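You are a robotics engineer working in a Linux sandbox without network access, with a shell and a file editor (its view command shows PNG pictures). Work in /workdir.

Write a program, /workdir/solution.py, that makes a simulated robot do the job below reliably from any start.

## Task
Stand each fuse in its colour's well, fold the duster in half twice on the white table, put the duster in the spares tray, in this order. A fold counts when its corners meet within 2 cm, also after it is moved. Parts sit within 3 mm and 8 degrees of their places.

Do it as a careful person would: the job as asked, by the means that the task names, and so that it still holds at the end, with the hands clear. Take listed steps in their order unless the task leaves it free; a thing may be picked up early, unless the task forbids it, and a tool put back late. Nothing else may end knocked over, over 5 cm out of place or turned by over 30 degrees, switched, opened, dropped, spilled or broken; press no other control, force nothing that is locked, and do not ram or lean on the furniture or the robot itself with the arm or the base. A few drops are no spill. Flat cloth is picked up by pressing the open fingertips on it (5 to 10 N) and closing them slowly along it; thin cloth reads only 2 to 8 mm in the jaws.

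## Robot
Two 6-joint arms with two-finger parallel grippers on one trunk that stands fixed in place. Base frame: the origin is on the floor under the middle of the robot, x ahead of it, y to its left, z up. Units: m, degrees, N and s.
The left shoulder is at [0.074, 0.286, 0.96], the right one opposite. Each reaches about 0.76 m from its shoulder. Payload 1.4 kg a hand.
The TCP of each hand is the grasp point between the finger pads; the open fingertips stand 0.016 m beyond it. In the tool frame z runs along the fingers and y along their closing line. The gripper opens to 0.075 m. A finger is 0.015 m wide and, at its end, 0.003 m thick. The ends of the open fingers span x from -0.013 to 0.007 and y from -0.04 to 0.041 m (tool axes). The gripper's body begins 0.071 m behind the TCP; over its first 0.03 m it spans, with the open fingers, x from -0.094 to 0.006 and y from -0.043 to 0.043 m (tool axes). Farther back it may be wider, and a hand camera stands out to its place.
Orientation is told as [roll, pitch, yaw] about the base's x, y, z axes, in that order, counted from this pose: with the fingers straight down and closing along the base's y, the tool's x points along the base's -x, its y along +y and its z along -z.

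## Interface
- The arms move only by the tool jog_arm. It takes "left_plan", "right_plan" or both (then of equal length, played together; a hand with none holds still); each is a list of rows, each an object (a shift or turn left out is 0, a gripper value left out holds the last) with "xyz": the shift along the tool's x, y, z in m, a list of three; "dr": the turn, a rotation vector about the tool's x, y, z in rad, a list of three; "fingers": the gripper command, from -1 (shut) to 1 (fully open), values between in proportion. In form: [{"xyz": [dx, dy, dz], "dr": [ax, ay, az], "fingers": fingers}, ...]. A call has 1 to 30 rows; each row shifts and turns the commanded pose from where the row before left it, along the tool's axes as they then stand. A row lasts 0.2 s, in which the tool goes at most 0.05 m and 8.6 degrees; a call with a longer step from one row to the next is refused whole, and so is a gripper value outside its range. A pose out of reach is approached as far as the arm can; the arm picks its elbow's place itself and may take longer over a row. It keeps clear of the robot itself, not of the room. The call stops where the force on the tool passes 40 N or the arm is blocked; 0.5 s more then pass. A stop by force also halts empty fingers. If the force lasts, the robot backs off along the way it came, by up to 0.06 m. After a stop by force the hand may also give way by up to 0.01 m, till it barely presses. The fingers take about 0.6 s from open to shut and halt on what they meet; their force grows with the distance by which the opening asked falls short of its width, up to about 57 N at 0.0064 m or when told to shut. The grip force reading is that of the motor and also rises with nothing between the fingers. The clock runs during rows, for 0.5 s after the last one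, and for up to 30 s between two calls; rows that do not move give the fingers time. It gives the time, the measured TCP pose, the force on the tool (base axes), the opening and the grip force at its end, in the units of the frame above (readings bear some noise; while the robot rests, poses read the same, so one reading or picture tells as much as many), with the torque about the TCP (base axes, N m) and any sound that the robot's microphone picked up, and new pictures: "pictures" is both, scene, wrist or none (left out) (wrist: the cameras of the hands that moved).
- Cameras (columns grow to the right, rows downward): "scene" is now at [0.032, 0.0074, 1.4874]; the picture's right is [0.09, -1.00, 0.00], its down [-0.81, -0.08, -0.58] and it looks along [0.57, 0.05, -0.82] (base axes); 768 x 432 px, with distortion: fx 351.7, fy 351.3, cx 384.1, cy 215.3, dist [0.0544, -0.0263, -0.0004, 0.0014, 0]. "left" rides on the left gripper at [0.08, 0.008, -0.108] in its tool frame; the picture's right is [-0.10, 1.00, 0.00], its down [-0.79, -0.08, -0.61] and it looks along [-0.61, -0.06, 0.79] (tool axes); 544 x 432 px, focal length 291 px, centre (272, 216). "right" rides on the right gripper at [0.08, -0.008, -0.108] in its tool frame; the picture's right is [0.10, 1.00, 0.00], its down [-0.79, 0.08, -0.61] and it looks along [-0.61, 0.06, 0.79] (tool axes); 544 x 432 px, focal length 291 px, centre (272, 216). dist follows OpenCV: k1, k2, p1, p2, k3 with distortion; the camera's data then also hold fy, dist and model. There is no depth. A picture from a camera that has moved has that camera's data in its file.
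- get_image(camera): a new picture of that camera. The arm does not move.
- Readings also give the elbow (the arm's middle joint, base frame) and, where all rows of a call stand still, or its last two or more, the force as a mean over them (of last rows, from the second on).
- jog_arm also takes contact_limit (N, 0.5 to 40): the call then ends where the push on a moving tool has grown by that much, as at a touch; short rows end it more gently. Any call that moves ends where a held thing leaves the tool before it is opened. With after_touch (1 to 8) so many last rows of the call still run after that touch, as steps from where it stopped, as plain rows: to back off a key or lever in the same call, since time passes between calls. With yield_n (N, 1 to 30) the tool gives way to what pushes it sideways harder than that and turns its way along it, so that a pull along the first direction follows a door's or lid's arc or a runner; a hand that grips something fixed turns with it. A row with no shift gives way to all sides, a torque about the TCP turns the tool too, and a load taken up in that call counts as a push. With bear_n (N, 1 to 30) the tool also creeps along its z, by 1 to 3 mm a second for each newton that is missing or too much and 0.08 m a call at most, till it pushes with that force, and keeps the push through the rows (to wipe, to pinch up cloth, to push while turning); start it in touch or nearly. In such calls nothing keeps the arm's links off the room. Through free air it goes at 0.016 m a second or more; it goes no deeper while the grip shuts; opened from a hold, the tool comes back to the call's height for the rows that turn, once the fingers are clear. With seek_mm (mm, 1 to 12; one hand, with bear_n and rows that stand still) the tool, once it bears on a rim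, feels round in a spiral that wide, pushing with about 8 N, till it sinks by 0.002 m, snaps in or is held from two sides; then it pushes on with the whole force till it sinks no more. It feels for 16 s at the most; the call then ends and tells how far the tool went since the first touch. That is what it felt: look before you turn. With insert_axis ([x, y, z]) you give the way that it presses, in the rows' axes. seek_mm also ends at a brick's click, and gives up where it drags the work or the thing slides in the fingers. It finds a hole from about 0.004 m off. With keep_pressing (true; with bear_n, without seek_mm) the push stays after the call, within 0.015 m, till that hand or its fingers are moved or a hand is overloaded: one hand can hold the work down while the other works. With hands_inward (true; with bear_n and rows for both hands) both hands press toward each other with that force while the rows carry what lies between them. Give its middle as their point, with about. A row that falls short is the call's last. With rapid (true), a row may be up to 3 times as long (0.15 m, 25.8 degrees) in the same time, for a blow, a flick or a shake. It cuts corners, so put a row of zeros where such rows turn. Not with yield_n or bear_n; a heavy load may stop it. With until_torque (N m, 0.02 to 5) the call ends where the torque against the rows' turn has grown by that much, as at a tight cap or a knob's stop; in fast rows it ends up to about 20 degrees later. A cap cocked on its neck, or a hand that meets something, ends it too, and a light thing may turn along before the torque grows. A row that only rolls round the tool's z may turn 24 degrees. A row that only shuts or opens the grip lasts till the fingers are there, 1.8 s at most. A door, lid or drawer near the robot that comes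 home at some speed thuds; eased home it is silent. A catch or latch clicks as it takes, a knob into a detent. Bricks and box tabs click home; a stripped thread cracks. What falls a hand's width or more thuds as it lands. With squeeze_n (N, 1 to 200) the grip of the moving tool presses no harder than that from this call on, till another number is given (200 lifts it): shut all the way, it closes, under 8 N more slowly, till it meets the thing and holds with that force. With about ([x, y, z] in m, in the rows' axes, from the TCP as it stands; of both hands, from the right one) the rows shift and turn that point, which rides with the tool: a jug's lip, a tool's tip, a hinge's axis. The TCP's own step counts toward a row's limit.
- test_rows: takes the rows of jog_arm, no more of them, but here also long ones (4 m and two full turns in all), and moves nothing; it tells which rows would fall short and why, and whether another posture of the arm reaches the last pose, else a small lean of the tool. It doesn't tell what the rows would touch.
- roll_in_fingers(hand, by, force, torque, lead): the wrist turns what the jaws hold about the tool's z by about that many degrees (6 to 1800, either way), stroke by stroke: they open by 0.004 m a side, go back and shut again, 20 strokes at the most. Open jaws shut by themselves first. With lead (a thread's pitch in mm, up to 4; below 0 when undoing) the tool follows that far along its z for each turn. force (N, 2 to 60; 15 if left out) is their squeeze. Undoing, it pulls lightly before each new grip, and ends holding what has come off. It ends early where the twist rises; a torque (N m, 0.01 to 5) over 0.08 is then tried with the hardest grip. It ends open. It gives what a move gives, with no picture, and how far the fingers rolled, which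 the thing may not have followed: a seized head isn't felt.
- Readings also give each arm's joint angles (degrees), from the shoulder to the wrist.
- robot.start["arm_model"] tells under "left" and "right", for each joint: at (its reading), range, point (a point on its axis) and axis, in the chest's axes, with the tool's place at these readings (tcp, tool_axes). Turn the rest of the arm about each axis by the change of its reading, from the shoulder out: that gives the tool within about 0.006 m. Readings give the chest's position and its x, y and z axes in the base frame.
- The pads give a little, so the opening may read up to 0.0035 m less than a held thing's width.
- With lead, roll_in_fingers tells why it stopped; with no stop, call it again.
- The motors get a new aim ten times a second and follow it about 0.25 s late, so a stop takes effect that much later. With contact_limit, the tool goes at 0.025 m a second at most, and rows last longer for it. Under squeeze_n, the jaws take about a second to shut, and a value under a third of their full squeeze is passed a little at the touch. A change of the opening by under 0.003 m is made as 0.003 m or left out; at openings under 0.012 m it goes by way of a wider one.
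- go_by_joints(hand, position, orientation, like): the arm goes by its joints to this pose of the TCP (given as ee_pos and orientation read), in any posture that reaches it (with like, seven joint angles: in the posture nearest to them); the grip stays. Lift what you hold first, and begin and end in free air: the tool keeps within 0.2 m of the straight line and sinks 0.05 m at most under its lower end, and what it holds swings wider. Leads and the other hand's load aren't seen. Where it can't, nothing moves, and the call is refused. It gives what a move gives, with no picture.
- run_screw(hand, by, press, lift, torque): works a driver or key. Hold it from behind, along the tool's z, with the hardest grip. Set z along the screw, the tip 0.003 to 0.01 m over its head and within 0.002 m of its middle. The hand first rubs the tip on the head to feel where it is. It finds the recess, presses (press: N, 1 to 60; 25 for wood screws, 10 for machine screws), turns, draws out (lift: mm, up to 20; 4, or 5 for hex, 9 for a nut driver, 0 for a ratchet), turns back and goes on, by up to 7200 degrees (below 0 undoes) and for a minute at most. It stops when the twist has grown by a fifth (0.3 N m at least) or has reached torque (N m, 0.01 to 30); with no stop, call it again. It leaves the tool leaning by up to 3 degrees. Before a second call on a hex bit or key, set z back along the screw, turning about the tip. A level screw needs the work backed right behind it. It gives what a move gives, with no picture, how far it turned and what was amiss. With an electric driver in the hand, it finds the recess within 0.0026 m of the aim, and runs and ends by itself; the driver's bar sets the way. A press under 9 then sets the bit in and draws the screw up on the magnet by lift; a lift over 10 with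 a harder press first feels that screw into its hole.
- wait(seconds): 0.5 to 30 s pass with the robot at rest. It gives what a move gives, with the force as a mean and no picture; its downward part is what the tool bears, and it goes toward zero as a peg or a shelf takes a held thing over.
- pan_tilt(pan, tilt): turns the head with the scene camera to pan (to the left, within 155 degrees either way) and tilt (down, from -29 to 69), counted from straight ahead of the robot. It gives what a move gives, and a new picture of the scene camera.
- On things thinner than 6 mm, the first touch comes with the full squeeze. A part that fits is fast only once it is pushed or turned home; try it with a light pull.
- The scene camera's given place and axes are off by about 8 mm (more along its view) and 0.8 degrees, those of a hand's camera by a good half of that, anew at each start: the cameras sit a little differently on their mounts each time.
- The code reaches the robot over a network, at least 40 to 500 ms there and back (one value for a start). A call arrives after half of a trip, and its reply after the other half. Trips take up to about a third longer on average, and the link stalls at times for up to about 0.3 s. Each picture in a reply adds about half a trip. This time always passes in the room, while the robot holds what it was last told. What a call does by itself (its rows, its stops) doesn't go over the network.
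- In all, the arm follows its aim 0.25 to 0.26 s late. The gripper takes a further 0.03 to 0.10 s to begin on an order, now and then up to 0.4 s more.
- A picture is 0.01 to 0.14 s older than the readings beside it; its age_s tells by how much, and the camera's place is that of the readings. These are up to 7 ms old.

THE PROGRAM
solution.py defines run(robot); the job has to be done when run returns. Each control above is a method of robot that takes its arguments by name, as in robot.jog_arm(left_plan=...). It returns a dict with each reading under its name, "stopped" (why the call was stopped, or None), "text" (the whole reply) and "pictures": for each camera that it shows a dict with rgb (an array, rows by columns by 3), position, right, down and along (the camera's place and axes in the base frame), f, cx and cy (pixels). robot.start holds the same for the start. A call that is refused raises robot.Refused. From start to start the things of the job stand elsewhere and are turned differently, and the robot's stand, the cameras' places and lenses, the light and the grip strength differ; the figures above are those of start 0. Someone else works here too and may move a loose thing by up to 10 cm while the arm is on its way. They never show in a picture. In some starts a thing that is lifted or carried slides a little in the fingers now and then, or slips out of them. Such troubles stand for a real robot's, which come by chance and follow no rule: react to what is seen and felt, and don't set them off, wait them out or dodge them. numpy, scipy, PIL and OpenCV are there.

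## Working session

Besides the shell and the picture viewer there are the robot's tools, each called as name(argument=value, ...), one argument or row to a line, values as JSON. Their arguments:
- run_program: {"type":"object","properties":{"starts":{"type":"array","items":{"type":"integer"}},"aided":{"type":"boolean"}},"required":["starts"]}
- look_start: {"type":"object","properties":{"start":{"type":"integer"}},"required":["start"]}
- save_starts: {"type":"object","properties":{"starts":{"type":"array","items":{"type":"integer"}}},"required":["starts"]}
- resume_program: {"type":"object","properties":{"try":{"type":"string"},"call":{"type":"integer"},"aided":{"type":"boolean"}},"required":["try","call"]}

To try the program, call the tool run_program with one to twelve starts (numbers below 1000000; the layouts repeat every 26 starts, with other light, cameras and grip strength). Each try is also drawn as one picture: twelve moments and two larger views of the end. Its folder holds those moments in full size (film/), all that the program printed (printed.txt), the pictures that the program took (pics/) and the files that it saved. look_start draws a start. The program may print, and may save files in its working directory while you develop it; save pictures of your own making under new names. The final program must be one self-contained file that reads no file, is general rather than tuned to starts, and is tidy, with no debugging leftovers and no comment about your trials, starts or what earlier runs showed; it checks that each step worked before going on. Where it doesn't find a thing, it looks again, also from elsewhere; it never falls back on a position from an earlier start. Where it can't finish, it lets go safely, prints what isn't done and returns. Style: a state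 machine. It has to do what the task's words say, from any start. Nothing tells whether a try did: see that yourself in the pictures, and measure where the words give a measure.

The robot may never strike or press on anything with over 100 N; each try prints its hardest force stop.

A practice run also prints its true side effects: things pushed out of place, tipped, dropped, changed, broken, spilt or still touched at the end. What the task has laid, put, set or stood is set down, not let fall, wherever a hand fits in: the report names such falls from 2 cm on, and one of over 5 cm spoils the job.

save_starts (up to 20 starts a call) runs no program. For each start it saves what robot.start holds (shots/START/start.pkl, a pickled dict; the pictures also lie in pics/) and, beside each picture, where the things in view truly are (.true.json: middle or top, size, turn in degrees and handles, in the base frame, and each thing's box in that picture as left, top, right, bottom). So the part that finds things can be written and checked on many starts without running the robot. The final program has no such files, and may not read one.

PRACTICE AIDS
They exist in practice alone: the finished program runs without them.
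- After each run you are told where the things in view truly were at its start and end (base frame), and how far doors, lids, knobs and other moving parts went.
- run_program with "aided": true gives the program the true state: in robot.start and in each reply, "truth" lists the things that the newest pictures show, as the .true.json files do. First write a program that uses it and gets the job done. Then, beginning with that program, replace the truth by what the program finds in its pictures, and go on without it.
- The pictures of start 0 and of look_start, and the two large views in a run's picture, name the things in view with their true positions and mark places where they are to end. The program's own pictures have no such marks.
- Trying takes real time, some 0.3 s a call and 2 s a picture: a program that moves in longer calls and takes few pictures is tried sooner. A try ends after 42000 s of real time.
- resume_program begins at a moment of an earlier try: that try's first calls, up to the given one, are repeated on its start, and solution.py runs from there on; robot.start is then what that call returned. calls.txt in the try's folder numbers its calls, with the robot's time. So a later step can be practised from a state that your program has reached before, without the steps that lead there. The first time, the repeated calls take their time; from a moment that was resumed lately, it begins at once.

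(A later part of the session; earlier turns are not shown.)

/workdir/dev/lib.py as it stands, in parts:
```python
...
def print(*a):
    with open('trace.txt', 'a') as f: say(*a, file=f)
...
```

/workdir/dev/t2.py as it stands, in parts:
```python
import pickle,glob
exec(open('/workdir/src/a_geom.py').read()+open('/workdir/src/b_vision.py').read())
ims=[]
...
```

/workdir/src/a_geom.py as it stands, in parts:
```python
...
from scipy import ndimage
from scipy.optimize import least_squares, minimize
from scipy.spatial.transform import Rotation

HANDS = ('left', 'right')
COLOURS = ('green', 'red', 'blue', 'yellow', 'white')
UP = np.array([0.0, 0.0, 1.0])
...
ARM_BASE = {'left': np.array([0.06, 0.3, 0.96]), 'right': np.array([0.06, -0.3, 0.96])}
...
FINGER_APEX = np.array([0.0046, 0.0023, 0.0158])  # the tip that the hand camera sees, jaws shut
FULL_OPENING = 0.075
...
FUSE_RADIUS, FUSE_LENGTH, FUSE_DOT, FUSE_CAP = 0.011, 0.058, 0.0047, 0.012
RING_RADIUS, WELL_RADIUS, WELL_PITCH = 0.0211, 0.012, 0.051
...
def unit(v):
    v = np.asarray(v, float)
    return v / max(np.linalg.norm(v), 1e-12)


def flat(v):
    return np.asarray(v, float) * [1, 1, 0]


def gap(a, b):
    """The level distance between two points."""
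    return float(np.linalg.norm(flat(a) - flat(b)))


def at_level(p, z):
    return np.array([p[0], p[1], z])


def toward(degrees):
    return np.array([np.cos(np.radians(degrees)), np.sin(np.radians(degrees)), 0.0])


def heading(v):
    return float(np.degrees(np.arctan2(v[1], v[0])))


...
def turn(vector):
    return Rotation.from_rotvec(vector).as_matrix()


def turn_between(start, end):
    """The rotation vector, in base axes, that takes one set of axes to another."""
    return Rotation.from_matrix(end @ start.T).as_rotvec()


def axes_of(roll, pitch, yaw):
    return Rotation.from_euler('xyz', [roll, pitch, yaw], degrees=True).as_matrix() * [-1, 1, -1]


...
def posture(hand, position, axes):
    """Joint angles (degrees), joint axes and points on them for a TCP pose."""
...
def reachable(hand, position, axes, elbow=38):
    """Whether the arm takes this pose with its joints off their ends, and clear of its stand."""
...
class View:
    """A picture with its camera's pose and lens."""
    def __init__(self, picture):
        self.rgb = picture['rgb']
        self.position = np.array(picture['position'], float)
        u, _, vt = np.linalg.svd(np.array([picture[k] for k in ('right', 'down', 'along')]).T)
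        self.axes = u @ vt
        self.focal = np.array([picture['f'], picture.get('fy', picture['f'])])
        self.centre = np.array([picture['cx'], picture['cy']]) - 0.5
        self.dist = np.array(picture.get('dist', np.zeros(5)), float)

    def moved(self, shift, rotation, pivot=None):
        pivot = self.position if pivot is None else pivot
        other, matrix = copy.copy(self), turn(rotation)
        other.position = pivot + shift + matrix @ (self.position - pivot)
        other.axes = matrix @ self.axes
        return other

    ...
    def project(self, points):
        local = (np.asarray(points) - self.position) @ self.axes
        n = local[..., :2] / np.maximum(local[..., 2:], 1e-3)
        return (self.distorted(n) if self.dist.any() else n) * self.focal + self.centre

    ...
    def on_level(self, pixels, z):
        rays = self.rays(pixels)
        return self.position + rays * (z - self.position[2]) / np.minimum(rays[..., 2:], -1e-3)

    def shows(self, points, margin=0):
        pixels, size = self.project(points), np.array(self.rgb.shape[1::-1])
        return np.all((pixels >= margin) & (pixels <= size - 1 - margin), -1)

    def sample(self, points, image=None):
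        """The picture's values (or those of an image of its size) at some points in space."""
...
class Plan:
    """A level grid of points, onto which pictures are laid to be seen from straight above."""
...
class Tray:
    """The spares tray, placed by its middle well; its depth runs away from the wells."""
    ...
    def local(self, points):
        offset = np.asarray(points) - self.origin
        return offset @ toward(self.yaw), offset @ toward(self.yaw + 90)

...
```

View /tmp/a.png

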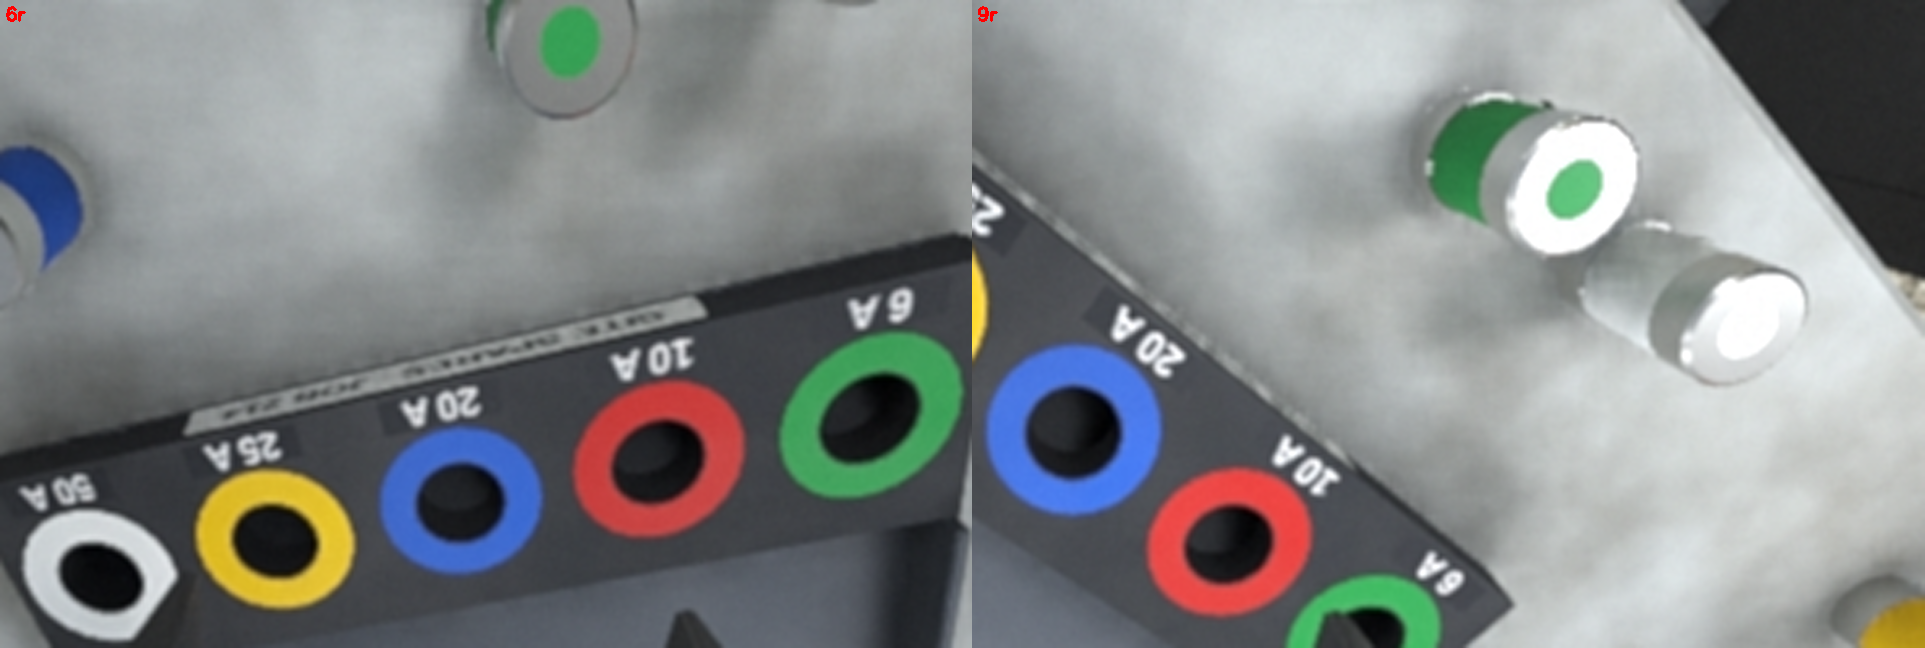

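```bash
cd /workdir && cat > src/b_vision.py <<'E'
# --------------------------------------------------------------------------- colours and edges

def colour_masks(rgb):
    """For each colour of the rings and fuses, and the duster's orange: where a picture has it."""
    hsv = cv2.cvtColor(np.float32(rgb).reshape(1, -1, 3), cv2.COLOR_RGB2HSV).reshape(np.shape(rgb))
    hue, saturation, value = hsv[..., 0], hsv[..., 1], hsv[..., 2]
    vivid = (saturation > 0.3) & (value > 45)
    return {'white': (saturation < 0.25) & (value > 125),
            'red': vivid & ((hue < 11) | (hue > 320)),
            'orange': vivid & (hue >= 11) & (hue < 37),
            'yellow': vivid & (hue >= 37) & (hue < 75),
            'green': vivid & (hue >= 90) & (hue < 180),
            'blue': vivid & (saturation > 0.42) & (hue >= 200) & (hue < 260)}


def colour_name(samples):
    """The name of the colour that most of some pixels have, if it is a ring's or fuse's."""
    masks = colour_masks(samples)
    return next((colour for colour in COLOURS if masks[colour].mean() > 0.5), None)


def edge_field(image, soft=0.025):
    """Edges as complex numbers: the length (up to 1) tells how plain, half the angle the normal."""
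    logs = cv2.GaussianBlur(np.log(image.astype(np.float32) + 20), (0, 0), 0.7)
    slope = (cv2.Scharr(logs, -1, 1, 0) + 1j * cv2.Scharr(logs, -1, 0, 1)) / 32
    field = (slope ** 2).mean(2)
    return np.dstack([field.real, field.imag]) / (np.abs(field) + soft ** 2)[..., None]


def edge_support(view, points, tangents):
    """For each point of a model's outline, how well the picture has an edge along it (-1 to 1)."""
    if view.edges is None:
        view.edges = edge_field(view.rgb)
    run = view.project(points + 1e-3 * tangents) - view.project(points)
    angle = 2 * np.arctan2(run[..., 1], run[..., 0])
    seen = view.sample(points, view.edges)
    return -(seen[..., 0] * np.cos(angle) + seen[..., 1] * np.sin(angle)) * view.shows(points)


def fit_outline(view, outline, spread, reaches=(6, 3, 2)):
    """Draw a model's outline (points, tangents and weights) onto the nearest edges in a picture.

    Gives the model's parameters, which start from zero and are held to it by their spread."""
    x, image = np.zeros(len(spread)), view.rgb.astype(np.float32)
    for reach in reaches:
        points, tangents, weights = outline(x)
        pixels = view.project(points)
        normals = (view.project(points + 1e-3 * tangents) - pixels)[:, ::-1] * [1, -1]
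        normals /= np.linalg.norm(normals, axis=1, keepdims=True) + 1e-9
        steps = np.arange(-reach - 1, reach + 1.01, 0.25)
        grid = (pixels[:, None] + steps[:, None] * normals[:, None]).astype(np.float32)
        profiles = cv2.remap(image, grid, None, cv2.INTER_CUBIC, borderMode=cv2.BORDER_REPLICATE)
        slopes = np.linalg.norm(profiles[:, 8:] - profiles[:, :-8], axis=2)
        best = (slopes * (1 - 0.5 * (steps[4:-4] / reach) ** 2)).argmax(1)
        targets = pixels + steps[4:-4][best, None] * normals
        trust = weights * view.shows(points, 3) * np.minimum(slopes.max(1) / 50, 1)

        def misfit(x):
            offsets = ((view.project(outline(x)[0]) - targets) * normals).sum(1)
            return np.concatenate([trust * offsets, x / spread])
        x = robust_fit(misfit, x, spread, scale=reach / 4, rounds=4)
    return x


def robust_fit(misfit, x, spread, scale, rounds):
    """Least squares that heeds large misfits less; the last len(x) misfits are plain priors."""
    for _ in range(rounds):
        now = misfit(x)
        slopes = np.array([misfit(x + step) - now for step in np.diag(spread) * 1e-3]).T * 1e3
        weights = (1 + (now / scale) ** 2) ** -0.5
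        weights[-len(x):] = 1
        x = x - spread * np.linalg.lstsq(slopes * weights[:, None], now * weights, rcond=None)[0]
    return x


def circle(radius, count=36):
    """Points round a level circle about the origin, and their tangents."""
    angles = np.linspace(0, 2 * np.pi, count, False)
    spokes = np.stack([np.cos(angles), np.sin(angles), 0 * angles], 1)
    return radius * spokes, np.cross(UP, spokes)


# -------------------------------------------------------------------------------------- the tray

def find_rings(view):
    """The empty wells' rings that are wholly in view: {colour: pixels of the outer edge}."""
    zoom = 3
    value = cv2.resize(view.rgb.max(2), None, fx=zoom, fy=zoom, interpolation=cv2.INTER_CUBIC)
    found = {}
    for level in (125, 150, 105, 175, 85):
        outlines, tree = cv2.findContours((value > level).astype(np.uint8), cv2.RETR_CCOMP,
                                          cv2.CHAIN_APPROX_NONE)
        for hole, (_, _, _, parent) in zip(outlines, tree[0] if outlines else ()):
            if parent < 0 or len(hole) < 25:
                continue
            rim = outlines[parent]
            if not 0.12 < cv2.contourArea(hole) / cv2.contourArea(rim) < 0.48:
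                continue
            (middle, size, _), hole_middle = cv2.fitEllipse(rim), cv2.fitEllipse(hole)[0]
            roundness = np.pi * size[0] * size[1] / 4 / cv2.contourArea(rim)
            if (abs(roundness - 1) > 0.008 + 0.8 / size[0]
                    or np.hypot(*np.subtract(middle, hole_middle)) > 0.12 * size[0]):
                continue
            rim = (rim[np.linspace(0, len(rim), 20, False).astype(int), 0] - 1) / zoom
            band = np.round(rim + 0.22 * (rim.mean(0) - rim)).astype(int)
            colour = colour_name(view.rgb[band[:, 1], band[:, 0]])
            if colour:
                found.setdefault(colour, rim)
    return found


def tray_from_rings(view, rings):
    """A first placing of the tray from a view of three or more of its rings, or None."""
    rays = {c: view.on_level(rim.mean(0), view.position[2] - 1) - view.position
            for c, rim in rings.items()}
    order = sorted(rays, key=lambda c: -rays[c][1])
    if len(order) < 3:
        return None
    row = np.array([rays[c] for c in order])
    steps = np.linalg.norm(np.diff(row, axis=0), axis=1)
    places = np.cumsum([0, *np.round(steps / steps.min())])
    step, first = np.polyfit(places, row, 1)
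    if places[-1] > 4 or np.abs(first + places[:, None] * step - row).max() > 0.15 * steps.min():
        return None
    middle = (first + step * places[-1] / 2) * WELL_PITCH / np.linalg.norm(step)
    return Tray(view.position + middle, heading(step) + 90, order)


def ring_misfit(view, rings, tray):
    """How far, in pixels, the edges seen lie from the rings of this tray."""
    misfit = [np.zeros(0)]
    for colour, rim in rings.items():
        well = tray.well(colour)
        radii = np.linalg.norm(view.on_level(rim, well[2]) - well, axis=1)
        misfit.append((radii - RING_RADIUS) * view.focal[0] / np.linalg.norm(well - view.position))
    return np.concatenate(misfit)


def locate_tray(view, tray):
    """The tray as it lies now, near its last place, from what is seen of its rings; or None."""
    plan = Plan(tray.origin, 0.26, 0.002)
    masks, seen = colour_masks(view.sample(plan.points)), view.shows(plan.points)
    radii = np.hypot(*np.mgrid[-14:15, -14:15]) * plan.cell
    band = (radii > WELL_RADIUS) & (radii < RING_RADIUS)
    beyond = (radii > RING_RADIUS + 0.001) & (radii < RING_RADIUS + 0.005)
    kernel = np.float32(band / band.sum() - 1.3 * beyond / beyond.sum())
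    rings = {c: np.maximum(cv2.filter2D(np.float32(masks[c] & seen), -1, kernel), 0)
             for c in tray.order}
    best, found = 0.8, None
    for change in sorted(range(-30, 31, 2), key=abs):
        turned, score = Tray(tray.origin, tray.yaw + change, tray.order), 0
        for colour, ring in rings.items():
            dx, dy = (turned.well(colour) - tray.origin)[:2] / plan.cell
            score = score + cv2.warpAffine(ring, np.array([[1, 0, -dx], [0, 1, -dy]]), ring.shape)
        if score.max() > best + 0.01:
            best, row_column = score.max(), np.unravel_index(score.argmax(), score.shape)
            found = Tray(plan.point(row_column[::-1]), turned.yaw, tray.order)
    if found is None:
        return None
    spokes, tangents = circle(RING_RADIUS)
    tangents = np.tile(tangents, (len(tray.order), 1))
    plain = np.concatenate([colour_masks(view.sample(found.well(c) + 0.8 * spokes))[c]
                            & ~colour_masks(view.sample(found.well(c) + 1.2 * spokes))[c]
                            for c in tray.order])

    def placed(x):
        return Tray(found.origin + [x[0], x[1], 0], found.yaw + x[2], tray.order)

    def outline(x):
        return np.concatenate([placed(x).well(c) + spokes for c in tray.order]), tangents, plain
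    return placed(fit_outline(view, outline, np.array([0.005, 0.005, 2.0]), (4, 2)))


def fingertip_pixels(rgb, expected):
    """The pixels of the two dark fingertips against a light ground, or None."""
    value, zoom, tips = rgb.max(2).astype(np.float32), 4, []
    for left, top in np.round(expected).astype(int) - 30:
        patch = cv2.resize(value[top:top + 75, left:left + 60], None, fx=zoom, fy=zoom,
                           interpolation=cv2.INTER_CUBIC)
        dark, light = np.percentile(patch, [3, 70])
        labels = ndimage.label(patch < (dark + light) / 2)[0]
        if light < 1.5 * dark or not labels[-1].any():
            return None
        rows, columns = np.nonzero(labels == np.bincount(labels[-1][labels[-1] > 0]).argmax())
        end = columns[rows < rows.min() + 2 * zoom]
        if rows.min() == 0 or np.ptp(end) > 12 * zoom:
            return None
        tips.append([left + (end.mean() - 1.5) / zoom, top + (rows.min() - 2) / zoom])
    return np.array(tips)


# ------------------------------------------------------------------------------------- the fuses

class Fuse:
    """A fuse's colour and pose; its axis points to the upper end."""

    def __init__(self, colour, middle, axis=UP):
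        self.colour, self.middle, self.axis = colour, np.asarray(middle, float), unit(axis)
        self.top = self.middle + FUSE_LENGTH / 2 * self.axis
        self.foot = self.middle - FUSE_LENGTH / 2 * self.axis

    def spokes(self, view, angles):
        """Unit vectors across the axis, counted from the side that faces the camera."""
        sight = view.position - self.middle
        facing = unit(sight - self.axis * (sight @ self.axis))
        return np.outer(np.cos(angles), facing) + np.outer(np.sin(angles), np.cross(self.axis, facing))

    def outline(self, view):
        """Points, tangents and weights of the edges that the camera should see."""
        sight = view.position - self.middle
        across = np.linalg.norm(np.cross(sight, self.axis))
        limb = np.arccos(min(FUSE_RADIUS / max(across, 1e-6), 1))
        end, rim = FUSE_LENGTH / 2, FUSE_LENGTH / 2 - FUSE_CAP
        front, whole = np.linspace(-limb, limb, 13)[1:-1], np.linspace(0, 2 * np.pi, 20, False)
        face = min(abs(unit(sight) @ self.axis) * 2, 1)
        flank = min(across / np.linalg.norm(sight) * 2.5, 1)
        near = np.sign(sight @ self.axis)
        parts = []
        for along, radius, angles, weight in (
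                (near * end, FUSE_RADIUS, whole, face), (near * end, FUSE_DOT, whole[::2], face),
                (near * rim, FUSE_RADIUS, front, flank), (-near * rim, FUSE_RADIUS, front, flank),
                (-near * end, FUSE_RADIUS, front, 0.5 * flank)):
            spokes = self.spokes(view, angles)
            parts.append((self.middle + along * self.axis + radius * spokes,
                          np.cross(self.axis, spokes), np.full(len(angles), weight)))
        line = self.middle + np.outer(np.linspace(-0.9 * end, 0.9 * end, 12), self.axis)
        for spoke in self.spokes(view, [-limb, limb]):
            parts.append((line + FUSE_RADIUS * spoke, np.tile(self.axis, (12, 1)), np.full(12, flank)))
        return [np.concatenate(part) for part in zip(*parts)]

    def support(self, view):
        """How well the picture bears this fuse out (0 to 1), in its edges and its colour."""
        points, tangents, weights = self.outline(view)
        along = np.linspace(-0.7, 0.7, 5)[:, None, None] * (FUSE_LENGTH / 2 - FUSE_CAP) * self.axis
        body = self.middle + along + FUSE_RADIUS * self.spokes(view, [-0.5, 0, 0.5])
        share = colour_masks(view.sample(body))[self.colour].mean()
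        sight = unit(view.position - self.middle)
        if abs(sight @ self.axis) > 0.7:
            dot = self.top + circle(0.5 * FUSE_DOT, 6)[0]
            share = max(share, colour_masks(view.sample(dot))[self.colour].mean() - 0.2)
        return (edge_support(view, points, tangents) @ weights / weights.sum()) * min(1, share / 0.6)

    def fitted(self, view, shifts, turns=(), reaches=(6, 3, 2)):
        """This fuse, fitted to a picture; it may shift and turn by about the vectors given."""
        def placed(x):
            return Fuse(self.colour, self.middle + x[:len(shifts)] @ np.array(shifts),
                        turn(x[len(shifts):] @ np.reshape(turns, (-1, 3))) @ self.axis)
        return placed(fit_outline(view, lambda x: placed(x).outline(view),
                                  np.ones(len(shifts) + len(turns)), reaches))


def standing_fuses(view, middle, half):
    """The upright fuses whose tops lie round about middle, the plainest first: (support, fuse)."""
    plan = Plan(middle, half, 0.001)
    field = edge_field(view.sample(plan.points)) * view.shows(plan.points)[..., None]
    reach = np.arange(-14, 15)
    offsets = reach[None] + 1j * reach[:, None]
    score = 0
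    for radius, weight in ((FUSE_RADIUS, 0.65), (FUSE_DOT, 0.35)):
        band = np.exp(-0.5 * (np.abs(offsets) - radius / plan.cell) ** 2 / 0.7 ** 2)
        kernel = weight * band / band.sum() * np.exp(2j * np.angle(offsets))
        score = score + sum(cv2.filter2D(field[..., k], -1, part.astype(np.float32))
                            for k, part in enumerate((kernel.real, kernel.imag)))
    peaks = np.argwhere((score == ndimage.maximum_filter(score, 15)) & (score > 0.28))
    found = []
    for row, column in sorted(peaks, key=lambda peak: -score[tuple(peak)])[:25]:
        top = plan.point([column, row])
        colour = colour_name(view.sample(top + circle(0.5 * FUSE_DOT, 8)[0]))
        cap = np.median(view.sample(top + circle(0.72 * FUSE_RADIUS, 12)[0]), 0)
        if colour and np.ptp(cap) < 0.3 * cap.max() and cap.max() > 70:
            fuse = Fuse(colour, top - FUSE_LENGTH / 2 * UP)
            fuse = fuse.fitted(view, 0.002 * np.eye(3)[:2], reaches=(2,))
            found.append((min(fuse.support(view), 1.3 * score[row, column]), fuse))
    return sorted(found, key=lambda f: -f[0])


E
python - <<'E'
import re
s=open('/workdir/src/a_geom.py').read()
s=s.replace("        self.rgb = picture['rgb']\n","        self.rgb, self.edges = picture['rgb'], None\n")
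s=s.replace("from scipy.optimize import least_squares, minimize\n","")
open('/workdir/src/a_geom.py','w').write(s)
E
cat > src/c_rig.py <<'E'
# ------------------------------------------------------------------------------------ the robot

class ArmModel:
    """Where a hand and its camera truly are, given what the motors read.

    The errors are the six joints' offsets, and the camera's shift and turn on its mount."""
    SPREAD = np.array([0.012] * 3 + [0.03, 0.03, 0.035] + [0.004] * 3 + [0.006] * 3)
    SAG = np.array([0, 0.018, 0.022, 0.03, 0, 0])     # rad per kg m of load on a joint

    def __init__(self, hand, errors=np.zeros(12)):
        self.hand, self.errors = hand, errors

    def levers(self, position, axes):
        """What each joint's turn does to the tool, and how far each joint sags."""
        _, joints, points = posture(self.hand, position, axes)
        masses = ((0.9, points[2], 2), (0.7, points[3], 3), (0.9, points[4] + 0.06 * axes[:, 2], 6))
        load = sum(mass * (np.cross(place - points, -UP) * joints).sum(1) * (np.arange(6) < after)
                   for mass, place, after in masses)
        return np.cross(joints, position - points), joints, self.SAG * load

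    def correction(self, levers):
        shifts, turns, sag = levers
        return (self.errors[:6] + sag) @ shifts, (self.errors[:6] + sag) @ turns

    def true_pose(self, position, axes):
        shift, rotation = self.correction(self.levers(position, axes))
        return position + shift, turn(rotation) @ axes

    def reading_for(self, position, axes):
        reading = position, axes
        for _ in range(2):
            shift, rotation = self.correction(self.levers(*reading))
            reading = position - shift, turn(-rotation) @ axes
        return reading

    def mounted(self, view, axes):
        return view.moved(axes @ self.errors[6:9], axes @ self.errors[9:])

    def true_view(self, view, position, axes, levers=None):
        levers = self.levers(position, axes) if levers is None else levers
        return self.mounted(view, axes).moved(*self.correction(levers), position)


def calibrate(shots, tips, scene, tray):
    """Fit both arms' errors, the scene camera's and the tray's place to views of the rings.

    shots: (hand, view, TCP as read, axes as read, rings); tips: for each hand, one of its shots
    with the pixels of its open fingertips; scene: (view, rings). Gives the arms' models, the
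    scene camera's errors, the tray, and the misfit that is left in the worst view, in pixels."""
    spread = np.concatenate([ArmModel.SPREAD, ArmModel.SPREAD, [0.008] * 3, [0.012] * 3,
                             [0.1, 0.1, 0.1, 10]])
    levers = [ArmModel(hand).levers(position, axes) for hand, _, position, axes, _ in shots]
    apexes = np.array([[FINGER_APEX[0], side * (FULL_OPENING / 2 + FINGER_APEX[1]), FINGER_APEX[2]]
                       for side in (-1, 1)])

    def unpack(x):
        return ({'left': ArmModel('left', x[:12]), 'right': ArmModel('right', x[12:24])}, x[24:30],
                Tray(tray.origin + x[30:33], tray.yaw + x[33], tray.order))

    def misfits(x):
        models, head, placed = unpack(x)
        parts = [ring_misfit(models[hand].true_view(view, position, axes, lever), rings, placed)
                 for (hand, view, position, axes, rings), lever in zip(shots, levers)]
        parts.append(ring_misfit(scene[0].moved(head[:3], head[3:]), scene[1], placed))
        for hand, (view, position, axes, pixels) in tips.items():
            seen = models[hand].mounted(view, axes).project(position + apexes @ axes.T)
            parts.append(3 * (seen - pixels).ravel())
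        return parts

    x = np.zeros(len(spread))
    for scale, rounds in ((100, 3), (8, 2), (1.5, 4)):
        x = robust_fit(lambda x: np.concatenate([*misfits(x), x / spread]), x, spread, scale, rounds)
    return *unpack(x), max(np.abs(part).mean() for part in misfits(x)[:len(shots)])


class Rig:
    """The robot, moved and read in the calibrated frame."""

    def __init__(self, robot):
        self.robot, self.reply = robot, robot.start
        self.models = {hand: ArmModel(hand) for hand in HANDS}
        self.head_errors = np.zeros(6)
        self.aim = {hand: self.reading(hand) for hand in HANDS}

    def reading(self, hand):
        return np.array(self.reply[hand + '_ee_pos']), axes_of(*self.reply[hand + '_orientation'])

    def pose(self, hand):
        return self.models[hand].true_pose(*self.reading(hand))

    def opening(self, hand):
        return self.reply[hand + '_grip_width']

    def picture(self, camera):
        """A new picture, with the camera's place as the robot tells it."""
        reply = self.robot.get_image(camera=camera)
        self.reply = {**self.reply, **reply}
        return View(reply['pictures'][camera])

    def look(self, camera):
        view = self.picture(camera)
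        if camera == 'scene':
            return view.moved(self.head_errors[:3], self.head_errors[3:])
        return self.models[camera].true_view(view, *self.reading(camera))

    def jog(self, plans, **options):
        """Play rows; tells whether all of them ran."""
        for first in range(0, len(next(iter(plans.values()))), 30):
            rows = {hand + '_plan': plan[first:first + 30] for hand, plan in plans.items()}
            self.reply = self.robot.jog_arm(**rows, **options)
            if self.reply['stopped'] or 'out of reach' in self.reply['text']:
                return False
        return True

    def move(self, routes, step=0.04, opening=None, onward=False, **options):
        """Lead hands through poses, leg by leg together; tells whether they got through.

        A move starts from where a hand is, which takes out what it lagged by; or, onward, from
        where it was last sent, which keeps the pull or push that it has."""
        plans = {hand: [] for hand in routes}
        here = {hand: self.aim[hand] if onward else self.reading(hand) for hand in routes}
        for leg in zip(*routes.values()):
            goals = {hand: self.models[hand].reading_for(*pose) for hand, pose in zip(routes, leg)}
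            ways = {hand: (goals[hand][0] - here[hand][0], turn_between(here[hand][1], goals[hand][1]))
                    for hand in routes}
            count = 1 + int(max(max(np.linalg.norm(shift) / step, np.linalg.norm(rotation) / 0.13)
                                for shift, rotation in ways.values()))
            for hand, (shift, rotation) in ways.items():
                for k in range(count):
                    axes = turn(rotation * k / count) @ here[hand][1]
                    plans[hand].append({'xyz': (shift @ axes / count).tolist(),
                                        'dr': (rotation @ axes / count).tolist()})
            here = goals
        self.aim.update(here)
        if opening is not None:
            for plan in plans.values():
                plan[0]['fingers'] = fingers(opening)
        return self.jog(plans, **options)

    def shift(self, hand, by, **options):
        position, axes = self.pose(hand)
        return self.move({hand: [(position + by, axes)]}, **options)

    def settle(self, goals, within=0.002, passes=3):
        """Work the lag of the soft joints off; tells whether the hands are now that near."""
        for attempt in range(passes + 1):
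            off = {hand: [goal] for hand, goal in goals.items()
                   if np.linalg.norm(self.pose(hand)[0] - goal[0]) > within
                   or np.linalg.norm(turn_between(self.pose(hand)[1], goal[1])) > 8 * within}
            if not off or attempt == passes or not self.move(off):
                return not off

    def route(self, hand, position, axes, level):
        """Poses that lead up to a level, across, and down to a pose, all within reach."""
        start, first = self.pose(hand)
        rotation = turn_between(first, axes)
        count = 1 + int(max(gap(start, position) / 0.06, np.linalg.norm(rotation) / 0.3))
        way = []
        for share in np.linspace(0, 1, count + 1):
            point = start + share * (position - start)
            way.append(within_reach(hand, at_level(point, max(point[2], level)),
                                    turn(share * rotation) @ first))
        return way[start[2] > level - 0.01:-1 if position[2] >= level else None] + [(position, axes)]

    def travel(self, goals, level, **options):
        """Take hands to poses through free air, no lower on the way than a level."""
        routes = {hand: self.route(hand, *goal, level) for hand, goal in goals.items()}
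        legs = max(len(route) for route in routes.values())
        return self.move({hand: route + route[-1:] * (legs - len(route))
                          for hand, route in routes.items()}, **options)

    def grip(self, hands, opening, **options):
        self.jog({hand: [{'fingers': fingers(opening)}] for hand in hands}, **options)


def fingers(opening):
    return float(np.clip(2 * opening / FULL_OPENING - 1, -1, 1))


def within_reach(hand, position, axes):
    """This pose, or else the nearest one within reach that is leaned outward or lies higher."""
    side = np.cross(unit(flat(position - ARM_BASE[hand])), UP)
    options = sorted(itertools.product(range(0, 61, 4), (0, 0.02, 0.04, 0.06, 0.08)),
                     key=lambda option: option[0] + 300 * option[1])
    for lean, rise in options:
        pose = position + rise * UP, turn(np.radians(lean) * side) @ axes
        if reachable(hand, *pose, elbow=30):
            return pose
    return position, axes


E
cat > dev/t3.py <<'E'
import pickle,glob,time
exec(''.join(open(f'/workdir/src/{n}.py').read() for n in ('a_geom','b_vision','c_rig')))
for d in sorted(glob.glob('runs/009*')):
    L=pickle.load(open(d+'/log.pkl','rb')); T={t['name']:t for _,r in L for t in r.get('truth') or []}
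    def V(i,c): return View(dict(L[i][1]['pictures'][c],rgb=cv2.imread(f'{d}/p{i:03d}{c[0]}.png')[:,:,::-1].copy()))
    def S(i,h): v=V(i,h); r=L[i][1]; return (h,v,np.array(r[h+'_ee_pos']),axes_of(*r[h+'_orientation']),find_rings(v))
    sv=V(1,'scene'); sr=find_rings(sv); t0=tray_from_rings(sv,sr)
    allshots={h:[S(i,h) for i in range(2,len(L)) if h in (L[i][1].get('pictures') or {})] for h in HANDS}
    shots=[allshots['right'][k] for k in (0,4,6,9,10)]+[allshots['left'][k] for k in (0,2,3)]
    t1=next((t for s in allshots['right'] for t in [tray_from_rings(s[1],s[4])] if t and len(t.order)==5),None)
    tips={}
    for h in HANDS:
        _,v,p,R,_=allshots[h][0]
        px=fingertip_pixels(np.max([s[1].rgb for s in allshots[h]],0),v.project(p+np.array([[.005,-.04,.016],[.005,.04,.016]])@R.T))
        tips[h]=(v,p,R,px)
    t=time.time(); models,head,tray,mis=calibrate([s for s in shots if s[4]],tips,(sv,sr),t1)
    tt=T['spares tray']; true=Tray(at_level(np.array(tt['centre'])-0.1272*toward(tt['yaw']+90),0.7622),tt['yaw']+90,COLOURS)
    print(d,'rings',[len(s[4]) for s in shots],len(sr),'first',(1e3*(t0.origin-true.origin)).round(0),'fit',(1e3*(tray.origin-true.origin)).round(1),round(tray.yaw-true.yaw,1),'mis %.2f'%mis,'t %.1f'%(time.time()-t))
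    E=[];F={c:[] for c in COLOURS};false=[];t=time.time()
    for h in HANDS:
        for _,v,p,R,_ in allshots[h]:
            v=models[h].true_view(v,p,R); tr=locate_tray(v,tray)
            E.append('-' if tr is None else '%.1f'%(1e3*gap(tr.origin,tray.origin)))
            for sc,f in standing_fuses(v,tray.point(-0.05,0,FUSE_LENGTH),0.28):
                dd,ll=true.local(T[f.colour+' spare fuse']['centre']); e=gap(f.middle,tray.point(dd,ll))
                if e<0.012: F[f.colour].append('%.2f/%.1f'%(sc,e*1e3))
                elif sc>0.2: false.append((h[0],f.colour,round(float(sc),2)))
    print('  tray',*E,'t %.1f'%(time.time()-t))
    for c in COLOURS: print('  ',c,*F[c])
    print('   false',false)
    v=sv.moved(head[:3],head[3:]); print('   scene',[(f.colour,round(float(sc),2),round(1e3*gap(f.middle,tray.point(*true.local(T[f.colour+' spare fuse']['centre']))))) for sc,f in standing_fuses(v,tray.point(-0.05,0,FUSE_LENGTH),0.28) if sc>0.2], round(1e3*gap(locate_tray(v,tray).origin,tray.origin),1))
E
python dev/t3.py
```

```text
runs/009_start1 rings [5, 4, 4, 0, 5, 2, 5, 5] 5 first [-18.   5.   6.] fit [-13.8 -20.3 -41.6] -3.9 mis 44.04 t 0.5
  tray 32.0 24.3 27.7 31.7 30.5 35.3 - 11.7 11.2 - 13.9 - - 11.7 - 10.0 3.6 7.5 13.2 t 4.1
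   green 0.31/9.7 0.33/5.1
   red
   blue
   yellow 0.48/8.6
   white 0.43/8.1 0.31/7.4 0.11/9.4
   false [('l', 'green', 0.38), ('l', 'yellow', 0.35), ('l', 'white', 0.35), ('l', 'red', 0.32), ('l', 'red', 0.26), ('l', 'white', 0.2), ('l', 'yellow', 0.35), ('l', 'white', 0.3), ('l', 'yellow', 0.31), ('l', 'blue', 0.29), ('l', 'green', 0.33), ('l', 'yellow', 0.44), ('l', 'red', 0.43), ('l', 'white', 0.3), ('r', 'green', 0.68), ('r', 'white', 0.38), ('r', 'blue', 0.34), ('r', 'blue', 0.32), ('r', 'yellow', 0.27), ('r', 'red', 0.29), ('r', 'red', 0.44), ('r', 'white', 0.39), ('r', 'yellow', 0.35), ('r', 'green', 0.3), ('r', 'green', 0.32), ('r', 'white', 0.24), ('r', 'white', 0.34), ('r', 'blue', 0.32), ('r', 'white', 0.32), ('r', 'white', 0.2), ('r', 'green', 0.39), ('r', 'white', 0.26), ('r', 'white', 0.24), ('r', 'yellow', 0.34), ('r', 'blue', 0.28), ('r', 'white', 0.23)]
   scene [('red', 0.69, 10), ('green', 0.67, 9), ('blue', 0.57, 9), ('yellow', 0.51, 9), ('white', 0.45, 10), ('white', 0.31, 340)] 1.3
runs/009_start10 rings [5, 4, 4, 3, 5, 5, 5, 5] 5 first [ 7.  2. -1.] fit [ -2.1  -9.  -10.6] -0.8 mis 34.36 t 0.6
  tray 0.3 3.4 0.1 0.1 0.9 1.3 2.2 0.3 0.9 2.0 1.9 0.1 0.7 0.1 0.7 1.4 0.4 0.1 0.5 t 4.4
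   green 0.69/3.4 0.46/2.2 0.46/3.6 0.75/1.5 0.68/1.4 0.64/1.4 0.67/0.7 0.66/0.7 0.73/0.6 0.74/0.7 0.75/0.6
   red 0.79/1.2 0.41/1.2 0.69/0.0 0.63/1.9 0.77/2.8 0.45/1.5 0.72/0.3
   blue 0.27/3.4 0.05/8.6 0.67/0.9 0.68/1.6 0.48/0.7 0.70/0.9 0.66/0.5
   yellow 0.79/3.2 0.73/1.7 0.64/2.0 0.69/1.6 0.66/3.1 0.75/4.1 0.72/1.5 0.35/1.6 0.47/1.4 0.65/1.1 0.72/0.7 0.64/1.3 0.73/1.2
   white 0.38/4.9 0.49/1.8 0.47/3.5 0.59/3.3 0.53/5.9 0.72/0.8 0.57/1.1 0.48/0.5 0.55/1.3 0.55/0.8 0.62/1.2
   false [('l', 'white', 0.26), ('l', 'white', 0.23), ('l', 'white', 0.29), ('r', 'blue', 0.22), ('r', 'white', 0.38), ('r', 'white', 0.36), ('r', 'white', 0.21), ('r', 'white', 0.2)]
   scene [('red', 0.75, 1), ('green', 0.7, 1), ('blue', 0.69, 1), ('yellow', 0.62, 1), ('white', 0.47, 2)] 0.3
runs/009_start13 rings [5, 4, 4, 3, 4, 5, 5, 4] 4 first [  3.  -4. -13.] fit [  3.5   2.6 -12.5] 0.6 mis 34.78 t 0.6
  tray 0.3 3.0 0.1 0.2 7.7 0.8 1.5 0.4 1.0 1.4 1.9 0.1 1.0 0.2 0.3 1.5 0.2 0.3 0.8 t 3.9
   green 0.34/3.8 0.19/3.1 0.64/1.9 0.45/1.9 0.54/1.2 0.66/1.0 0.72/1.4 0.27/1.0 0.68/0.9 0.59/1.6
   red 0.74/1.3 0.78/1.0 0.54/1.4 0.58/7.5 0.47/0.7 0.73/1.3 0.75/0.6 0.70/1.7 0.72/1.4
   blue 0.60/4.5 0.52/5.0 0.67/1.6 0.68/2.3 0.54/1.3 0.68/1.4 0.71/2.1
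   yellow 0.76/2.3 0.71/1.9 0.41/1.4 0.48/9.6 0.82/2.5
   white 0.57/3.1 0.54/1.6 0.59/3.2 0.35/10.6 0.52/2.6 0.56/2.7 0.58/2.1 0.37/1.7 0.49/1.6 0.54/1.8
   false [('r', 'blue', 0.2), ('r', 'white', 0.27), ('r', 'white', 0.32), ('r', 'white', 0.26), ('r', 'white', 0.22)]
   scene [('red', 0.74, 2), ('green', 0.67, 1), ('yellow', 0.66, 2), ('blue', 0.56, 1), ('white', 0.48, 1), ('red', 0.46, 23), ('white', 0.2, 150)] 0.2
runs/009_start20 rings [5, 4, 4, 3, 4, 5, 5, 4] 5 first [8. 9. 3.] fit [-10.   -9.1  -7.2] -1.1 mis 41.20 t 0.6
  tray 0.7 0.7 0.2 0.3 7.7 0.7 - 0.3 0.9 1.4 1.4 0.3 0.9 0.2 0.9 1.4 0.2 0.2 0.8 t 4.0
   green 0.59/1.7 0.58/0.9 0.63/1.7 0.34/0.4 0.69/1.8 0.69/1.4 0.65/1.8 0.48/2.1
   red 0.72/1.9 0.66/1.8 0.53/2.0 0.58/1.0 0.57/8.5 0.59/0.5 0.71/0.7 0.70/1.1 0.70/1.9
   blue 0.20/2.3 0.68/0.7 0.67/1.5 0.72/0.9 0.74/1.4
   yellow 0.64/1.5 0.79/1.0 0.76/1.0 0.64/1.6 0.52/8.2 0.57/0.9 0.72/3.5 0.80/1.6 0.43/2.0 0.68/0.9 0.76/1.9 0.73/3.1
   white 0.55/1.1 0.59/1.9 0.39/2.3 0.55/8.6 0.44/1.4 0.81/1.4 0.61/1.9 0.47/1.0 0.52/1.4 0.56/1.2 0.56/1.7 0.78/1.8
   false [('l', 'white', 0.22), ('r', 'white', 0.37), ('r', 'white', 0.2), ('r', 'white', 0.21)]
   scene [('red', 0.77, 2), ('blue', 0.65, 2), ('yellow', 0.59, 2), ('green', 0.52, 1), ('white', 0.46, 1)] 0.4
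runs/009_start4 rings [5, 4, 4, 4, 5, 2, 5, 4] 5 first [-4. -4. 15.] fit [-28.4  25.5 -69.6] -5.9 mis 44.35 t 0.6
  tray 27.5 30.7 36.1 17.2 95.2 18.5 - - - - - - - - - - - - - t 3.8
   green
   red
   blue
   yellow
   white
   false [('l', 'red', 0.26), ('l', 'yellow', 0.24), ('l', 'green', 0.25), ('l', 'red', 0.29), ('l', 'green', 0.26), ('l', 'green', 0.22), ('l', 'blue', 0.33), ('l', 'white', 0.32), ('l', 'green', 0.29), ('l', 'white', 0.25), ('l', 'yellow', 0.37), ('l', 'red', 0.3), ('l', 'white', 0.24), ('r', 'white', 0.55), ('r', 'green', 0.45), ('r', 'red', 0.34), ('r', 'blue', 0.3), ('r', 'green', 0.3), ('r', 'white', 0.51), ('r', 'green', 0.41), ('r', 'white', 0.25), ('r', 'blue', 0.23), ('r', 'green', 0.31), ('r', 'yellow', 0.3), ('r', 'red', 0.25), ('r', 'white', 0.21), ('r', 'blue', 0.4), ('r', 'white', 0.23), ('r', 'red', 0.29), ('r', 'green', 0.26), ('r', 'white', 0.22), ('r', 'white', 0.22), ('r', 'white', 0.22), ('r', 'green', 0.39), ('r', 'white', 0.28), ('r', 'white', 0.25), ('r', 'white', 0.25), ('r', 'white', 0.23), ('r', 'blue', 0.2), ('r', 'blue', 0.39), ('r', 'white', 0.35), ('r', 'green', 0.27), ('r', 'green', 0.41), ('r', 'white', 0.41), ('r', 'white', 0.32), ('r', 'blue', 0.24), ('r', 'white', 0.23), ('r', 'red', 0.21)]
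   scene [('yellow', 0.67, 18), ('blue', 0.66, 8), ('green', 0.61, 11), ('red', 0.59, 16), ('white', 0.53, 11), ('white', 0.25, 291), ('white', 0.22, 276)] 4.3
runs/009_start7 rings [5, 4, 4, 4, 5, 5, 5, 3] 5 first [-10.   0.   7.] fit [-13.6  -5.7  -6.7] -0.6 mis 30.36 t 0.6
  tray 0.1 0.5 0.2 0.1 0.6 0.4 - 0.2 1.1 1.3 1.3 0.2 0.6 0.2 0.3 1.2 0.1 0.0 0.4 t 4.1
   green 0.66/1.8 0.70/2.4 0.65/0.4 0.54/5.7 0.64/1.3 0.73/1.2 0.71/1.9 0.68/0.9 0.66/1.7 0.66/1.7 0.77/1.6 0.74/2.2 0.74/1.5
   red 0.70/1.6 0.79/0.8 0.70/1.1 0.70/0.9 0.31/2.7 0.68/3.3 0.37/1.6 0.76/1.0 0.72/3.9 0.71/3.5
   blue 0.37/2.3 0.43/9.0 0.60/1.8 0.49/3.2 0.62/2.3 0.58/3.2 0.49/3.8 0.62/2.7 0.48/2.9
   yellow 0.76/1.9 0.56/2.1 0.69/1.8 0.75/1.3 0.42/1.9 0.75/5.9 0.58/1.7 0.70/3.1 0.48/3.0
   white 0.42/1.6 0.48/3.1 0.47/0.9 0.31/9.3 0.55/1.6 0.81/1.0 0.67/1.4 0.54/0.3 0.47/1.4 0.59/1.7 0.56/2.2 0.75/0.7
   false [('l', 'white', 0.2), ('r', 'white', 0.23)]
   scene [('red', 0.79, 2), ('yellow', 0.7, 2), ('green', 0.68, 1), ('blue', 0.63, 3), ('white', 0.54, 1), ('white', 0.3, 274)] 0.1
```

```bash
cd /workdir && python - <<'E'
s=open('src/b_vision.py').read()
s=s.replace("""            if colour:
                found.setdefault(colour, rim)""","""            if colour and value[int(middle[1]), int(middle[0])] < 75:
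                found.setdefault(colour, rim)""")
open('src/b_vision.py','w').write(s)
s=open('dev/t3.py').read()
s=s.replace("F[f.colour].append('%.2f/%.1f'%(sc,e*1e3))","F[f.colour].append((sc,e*1e3))").replace("for c in COLOURS: print('  ',c,*F[c])","print('  ',*['%s n%d med %.2f err %.1f/%.1f;'%(c,len(F[c]),np.median(F[c],0)[0],np.median(F[c],0)[1],np.max(F[c],0)[1]) for c in COLOURS if F[c]])").replace("elif sc>0.2:","elif sc>0.3:").replace("false',false)","false',false[:8])").replace("if sc>0.2]","if sc>0.3]")
open('dev/t3.py','w').write(s)
E
python dev/t3.py
```

```text
runs/009_start1 rings [5, 3, 4, 0, 5, 2, 5, 5] 5 first [-18.   5.   6.] fit [-2.1 -5.1 -7.7] -1.7 mis 35.32 t 0.6
  tray 0.4 1.4 0.1 0.2 5.6 1.2 5.9 0.2 1.0 1.2 1.5 0.0 0.5 0.1 0.6 1.4 1.1 0.1 0.6 t 4.2
   green n8 med 0.62 err 3.0/5.1; red n7 med 0.69 err 2.9/4.3; blue n5 med 0.67 err 2.9/3.5; yellow n9 med 0.68 err 2.2/3.4; white n10 med 0.50 err 3.6/5.3;
   false [('l', 'white', 0.36)]
   scene [('red', 0.71, 4), ('green', 0.68, 5), ('blue', 0.58, 4), ('yellow', 0.51, 4), ('white', 0.44, 5)] 1.5
runs/009_start10 rings [5, 4, 4, 3, 5, 5, 5, 5] 5 first [ 7.  2. -1.] fit [ -2.1  -9.  -10.6] -0.8 mis 34.36 t 0.6
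  tray 0.3 3.4 0.1 0.1 0.9 1.3 2.2 0.3 0.9 2.0 1.9 0.1 0.7 0.1 0.7 1.4 0.4 0.1 0.5 t 4.5
   green n11 med 0.68 err 1.4/3.6; red n7 med 0.69 err 1.2/2.8; blue n7 med 0.66 err 0.9/8.6; yellow n13 med 0.69 err 1.6/4.1; white n11 med 0.55 err 1.3/5.9;
   false [('r', 'white', 0.38), ('r', 'white', 0.36)]
   scene [('red', 0.75, 1), ('green', 0.7, 1), ('blue', 0.69, 1), ('yellow', 0.62, 1), ('white', 0.47, 2)] 0.3
runs/009_start13 rings [4, 4, 3, 3, 4, 5, 5, 4] 4 first [  3.  -4. -13.] fit [  3.5   2.6 -12.5] 0.6 mis 0.44 t 0.6
  tray 0.3 3.0 0.1 0.2 7.7 0.8 1.6 0.4 1.0 1.4 1.9 0.1 1.1 0.2 0.3 1.5 0.2 0.3 0.8 t 4.2
   green n10 med 0.56 err 1.5/3.8; red n9 med 0.73 err 1.3/7.5; blue n7 med 0.67 err 2.1/5.0; yellow n5 med 0.71 err 2.3/9.5; white n10 med 0.54 err 2.3/10.6;
   false [('r', 'white', 0.32)]
   scene [('red', 0.74, 2), ('green', 0.67, 1), ('yellow', 0.66, 2), ('blue', 0.56, 1), ('white', 0.48, 1), ('red', 0.46, 23)] 0.2
runs/009_start20 rings [5, 4, 4, 3, 4, 5, 5, 4] 5 first [8. 9. 3.] fit [-10.   -9.2  -7.3] -1.1 mis 41.20 t 0.6
  tray 0.7 0.8 0.2 0.4 7.8 0.7 - 0.3 0.9 1.4 1.4 0.3 0.9 0.2 0.9 1.5 0.2 0.2 0.8 t 4.3
   green n8 med 0.61 err 1.7/2.1; red n9 med 0.66 err 1.8/8.4; blue n5 med 0.68 err 1.4/2.3; yellow n12 med 0.70 err 1.6/8.1; white n12 med 0.55 err 1.4/8.5;
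   false [('r', 'white', 0.37)]
   scene [('red', 0.77, 2), ('blue', 0.65, 2), ('yellow', 0.59, 2), ('green', 0.52, 1), ('white', 0.46, 1)] 0.4
runs/009_start4 rings [4, 3, 3, 4, 5, 2, 5, 3] 5 first [-4. -4. 15.] fit [-3.1 -2.5 -8.2] -0.5 mis 0.47 t 0.6
  tray 0.8 2.8 0.1 0.1 2.5 1.1 2.2 0.1 1.3 0.5 1.4 0.2 0.4 0.2 0.4 1.2 0.2 0.1 1.0 t 4.1
   green n14 med 0.65 err 0.9/3.1; red n8 med 0.63 err 1.2/2.5; blue n6 med 0.65 err 1.3/2.1; yellow n7 med 0.73 err 1.3/2.9; white n14 med 0.57 err 0.9/4.4;
   false []
   scene [('yellow', 0.72, 3), ('blue', 0.66, 2), ('green', 0.63, 1), ('red', 0.62, 2), ('white', 0.52, 2)] 0.1
runs/009_start7 rings [5, 4, 4, 4, 5, 5, 5, 3] 5 first [-10.   0.   7.] fit [-13.6  -5.7  -6.7] -0.6 mis 30.36 t 0.6
  tray 0.1 0.5 0.2 0.1 0.6 0.4 - 0.2 1.1 1.3 1.3 0.2 0.6 0.2 0.3 1.2 0.1 0.0 0.4 t 4.2
   green n13 med 0.68 err 1.7/5.7; red n10 med 0.70 err 1.6/3.9; blue n9 med 0.49 err 2.9/9.0; yellow n9 med 0.69 err 1.9/5.9; white n12 med 0.55 err 1.5/9.3;
   false []
   scene [('red', 0.79, 2), ('yellow', 0.7, 2), ('green', 0.68, 1), ('blue', 0.63, 3), ('white', 0.54, 1), ('white', 0.3, 274)] 0.1
```

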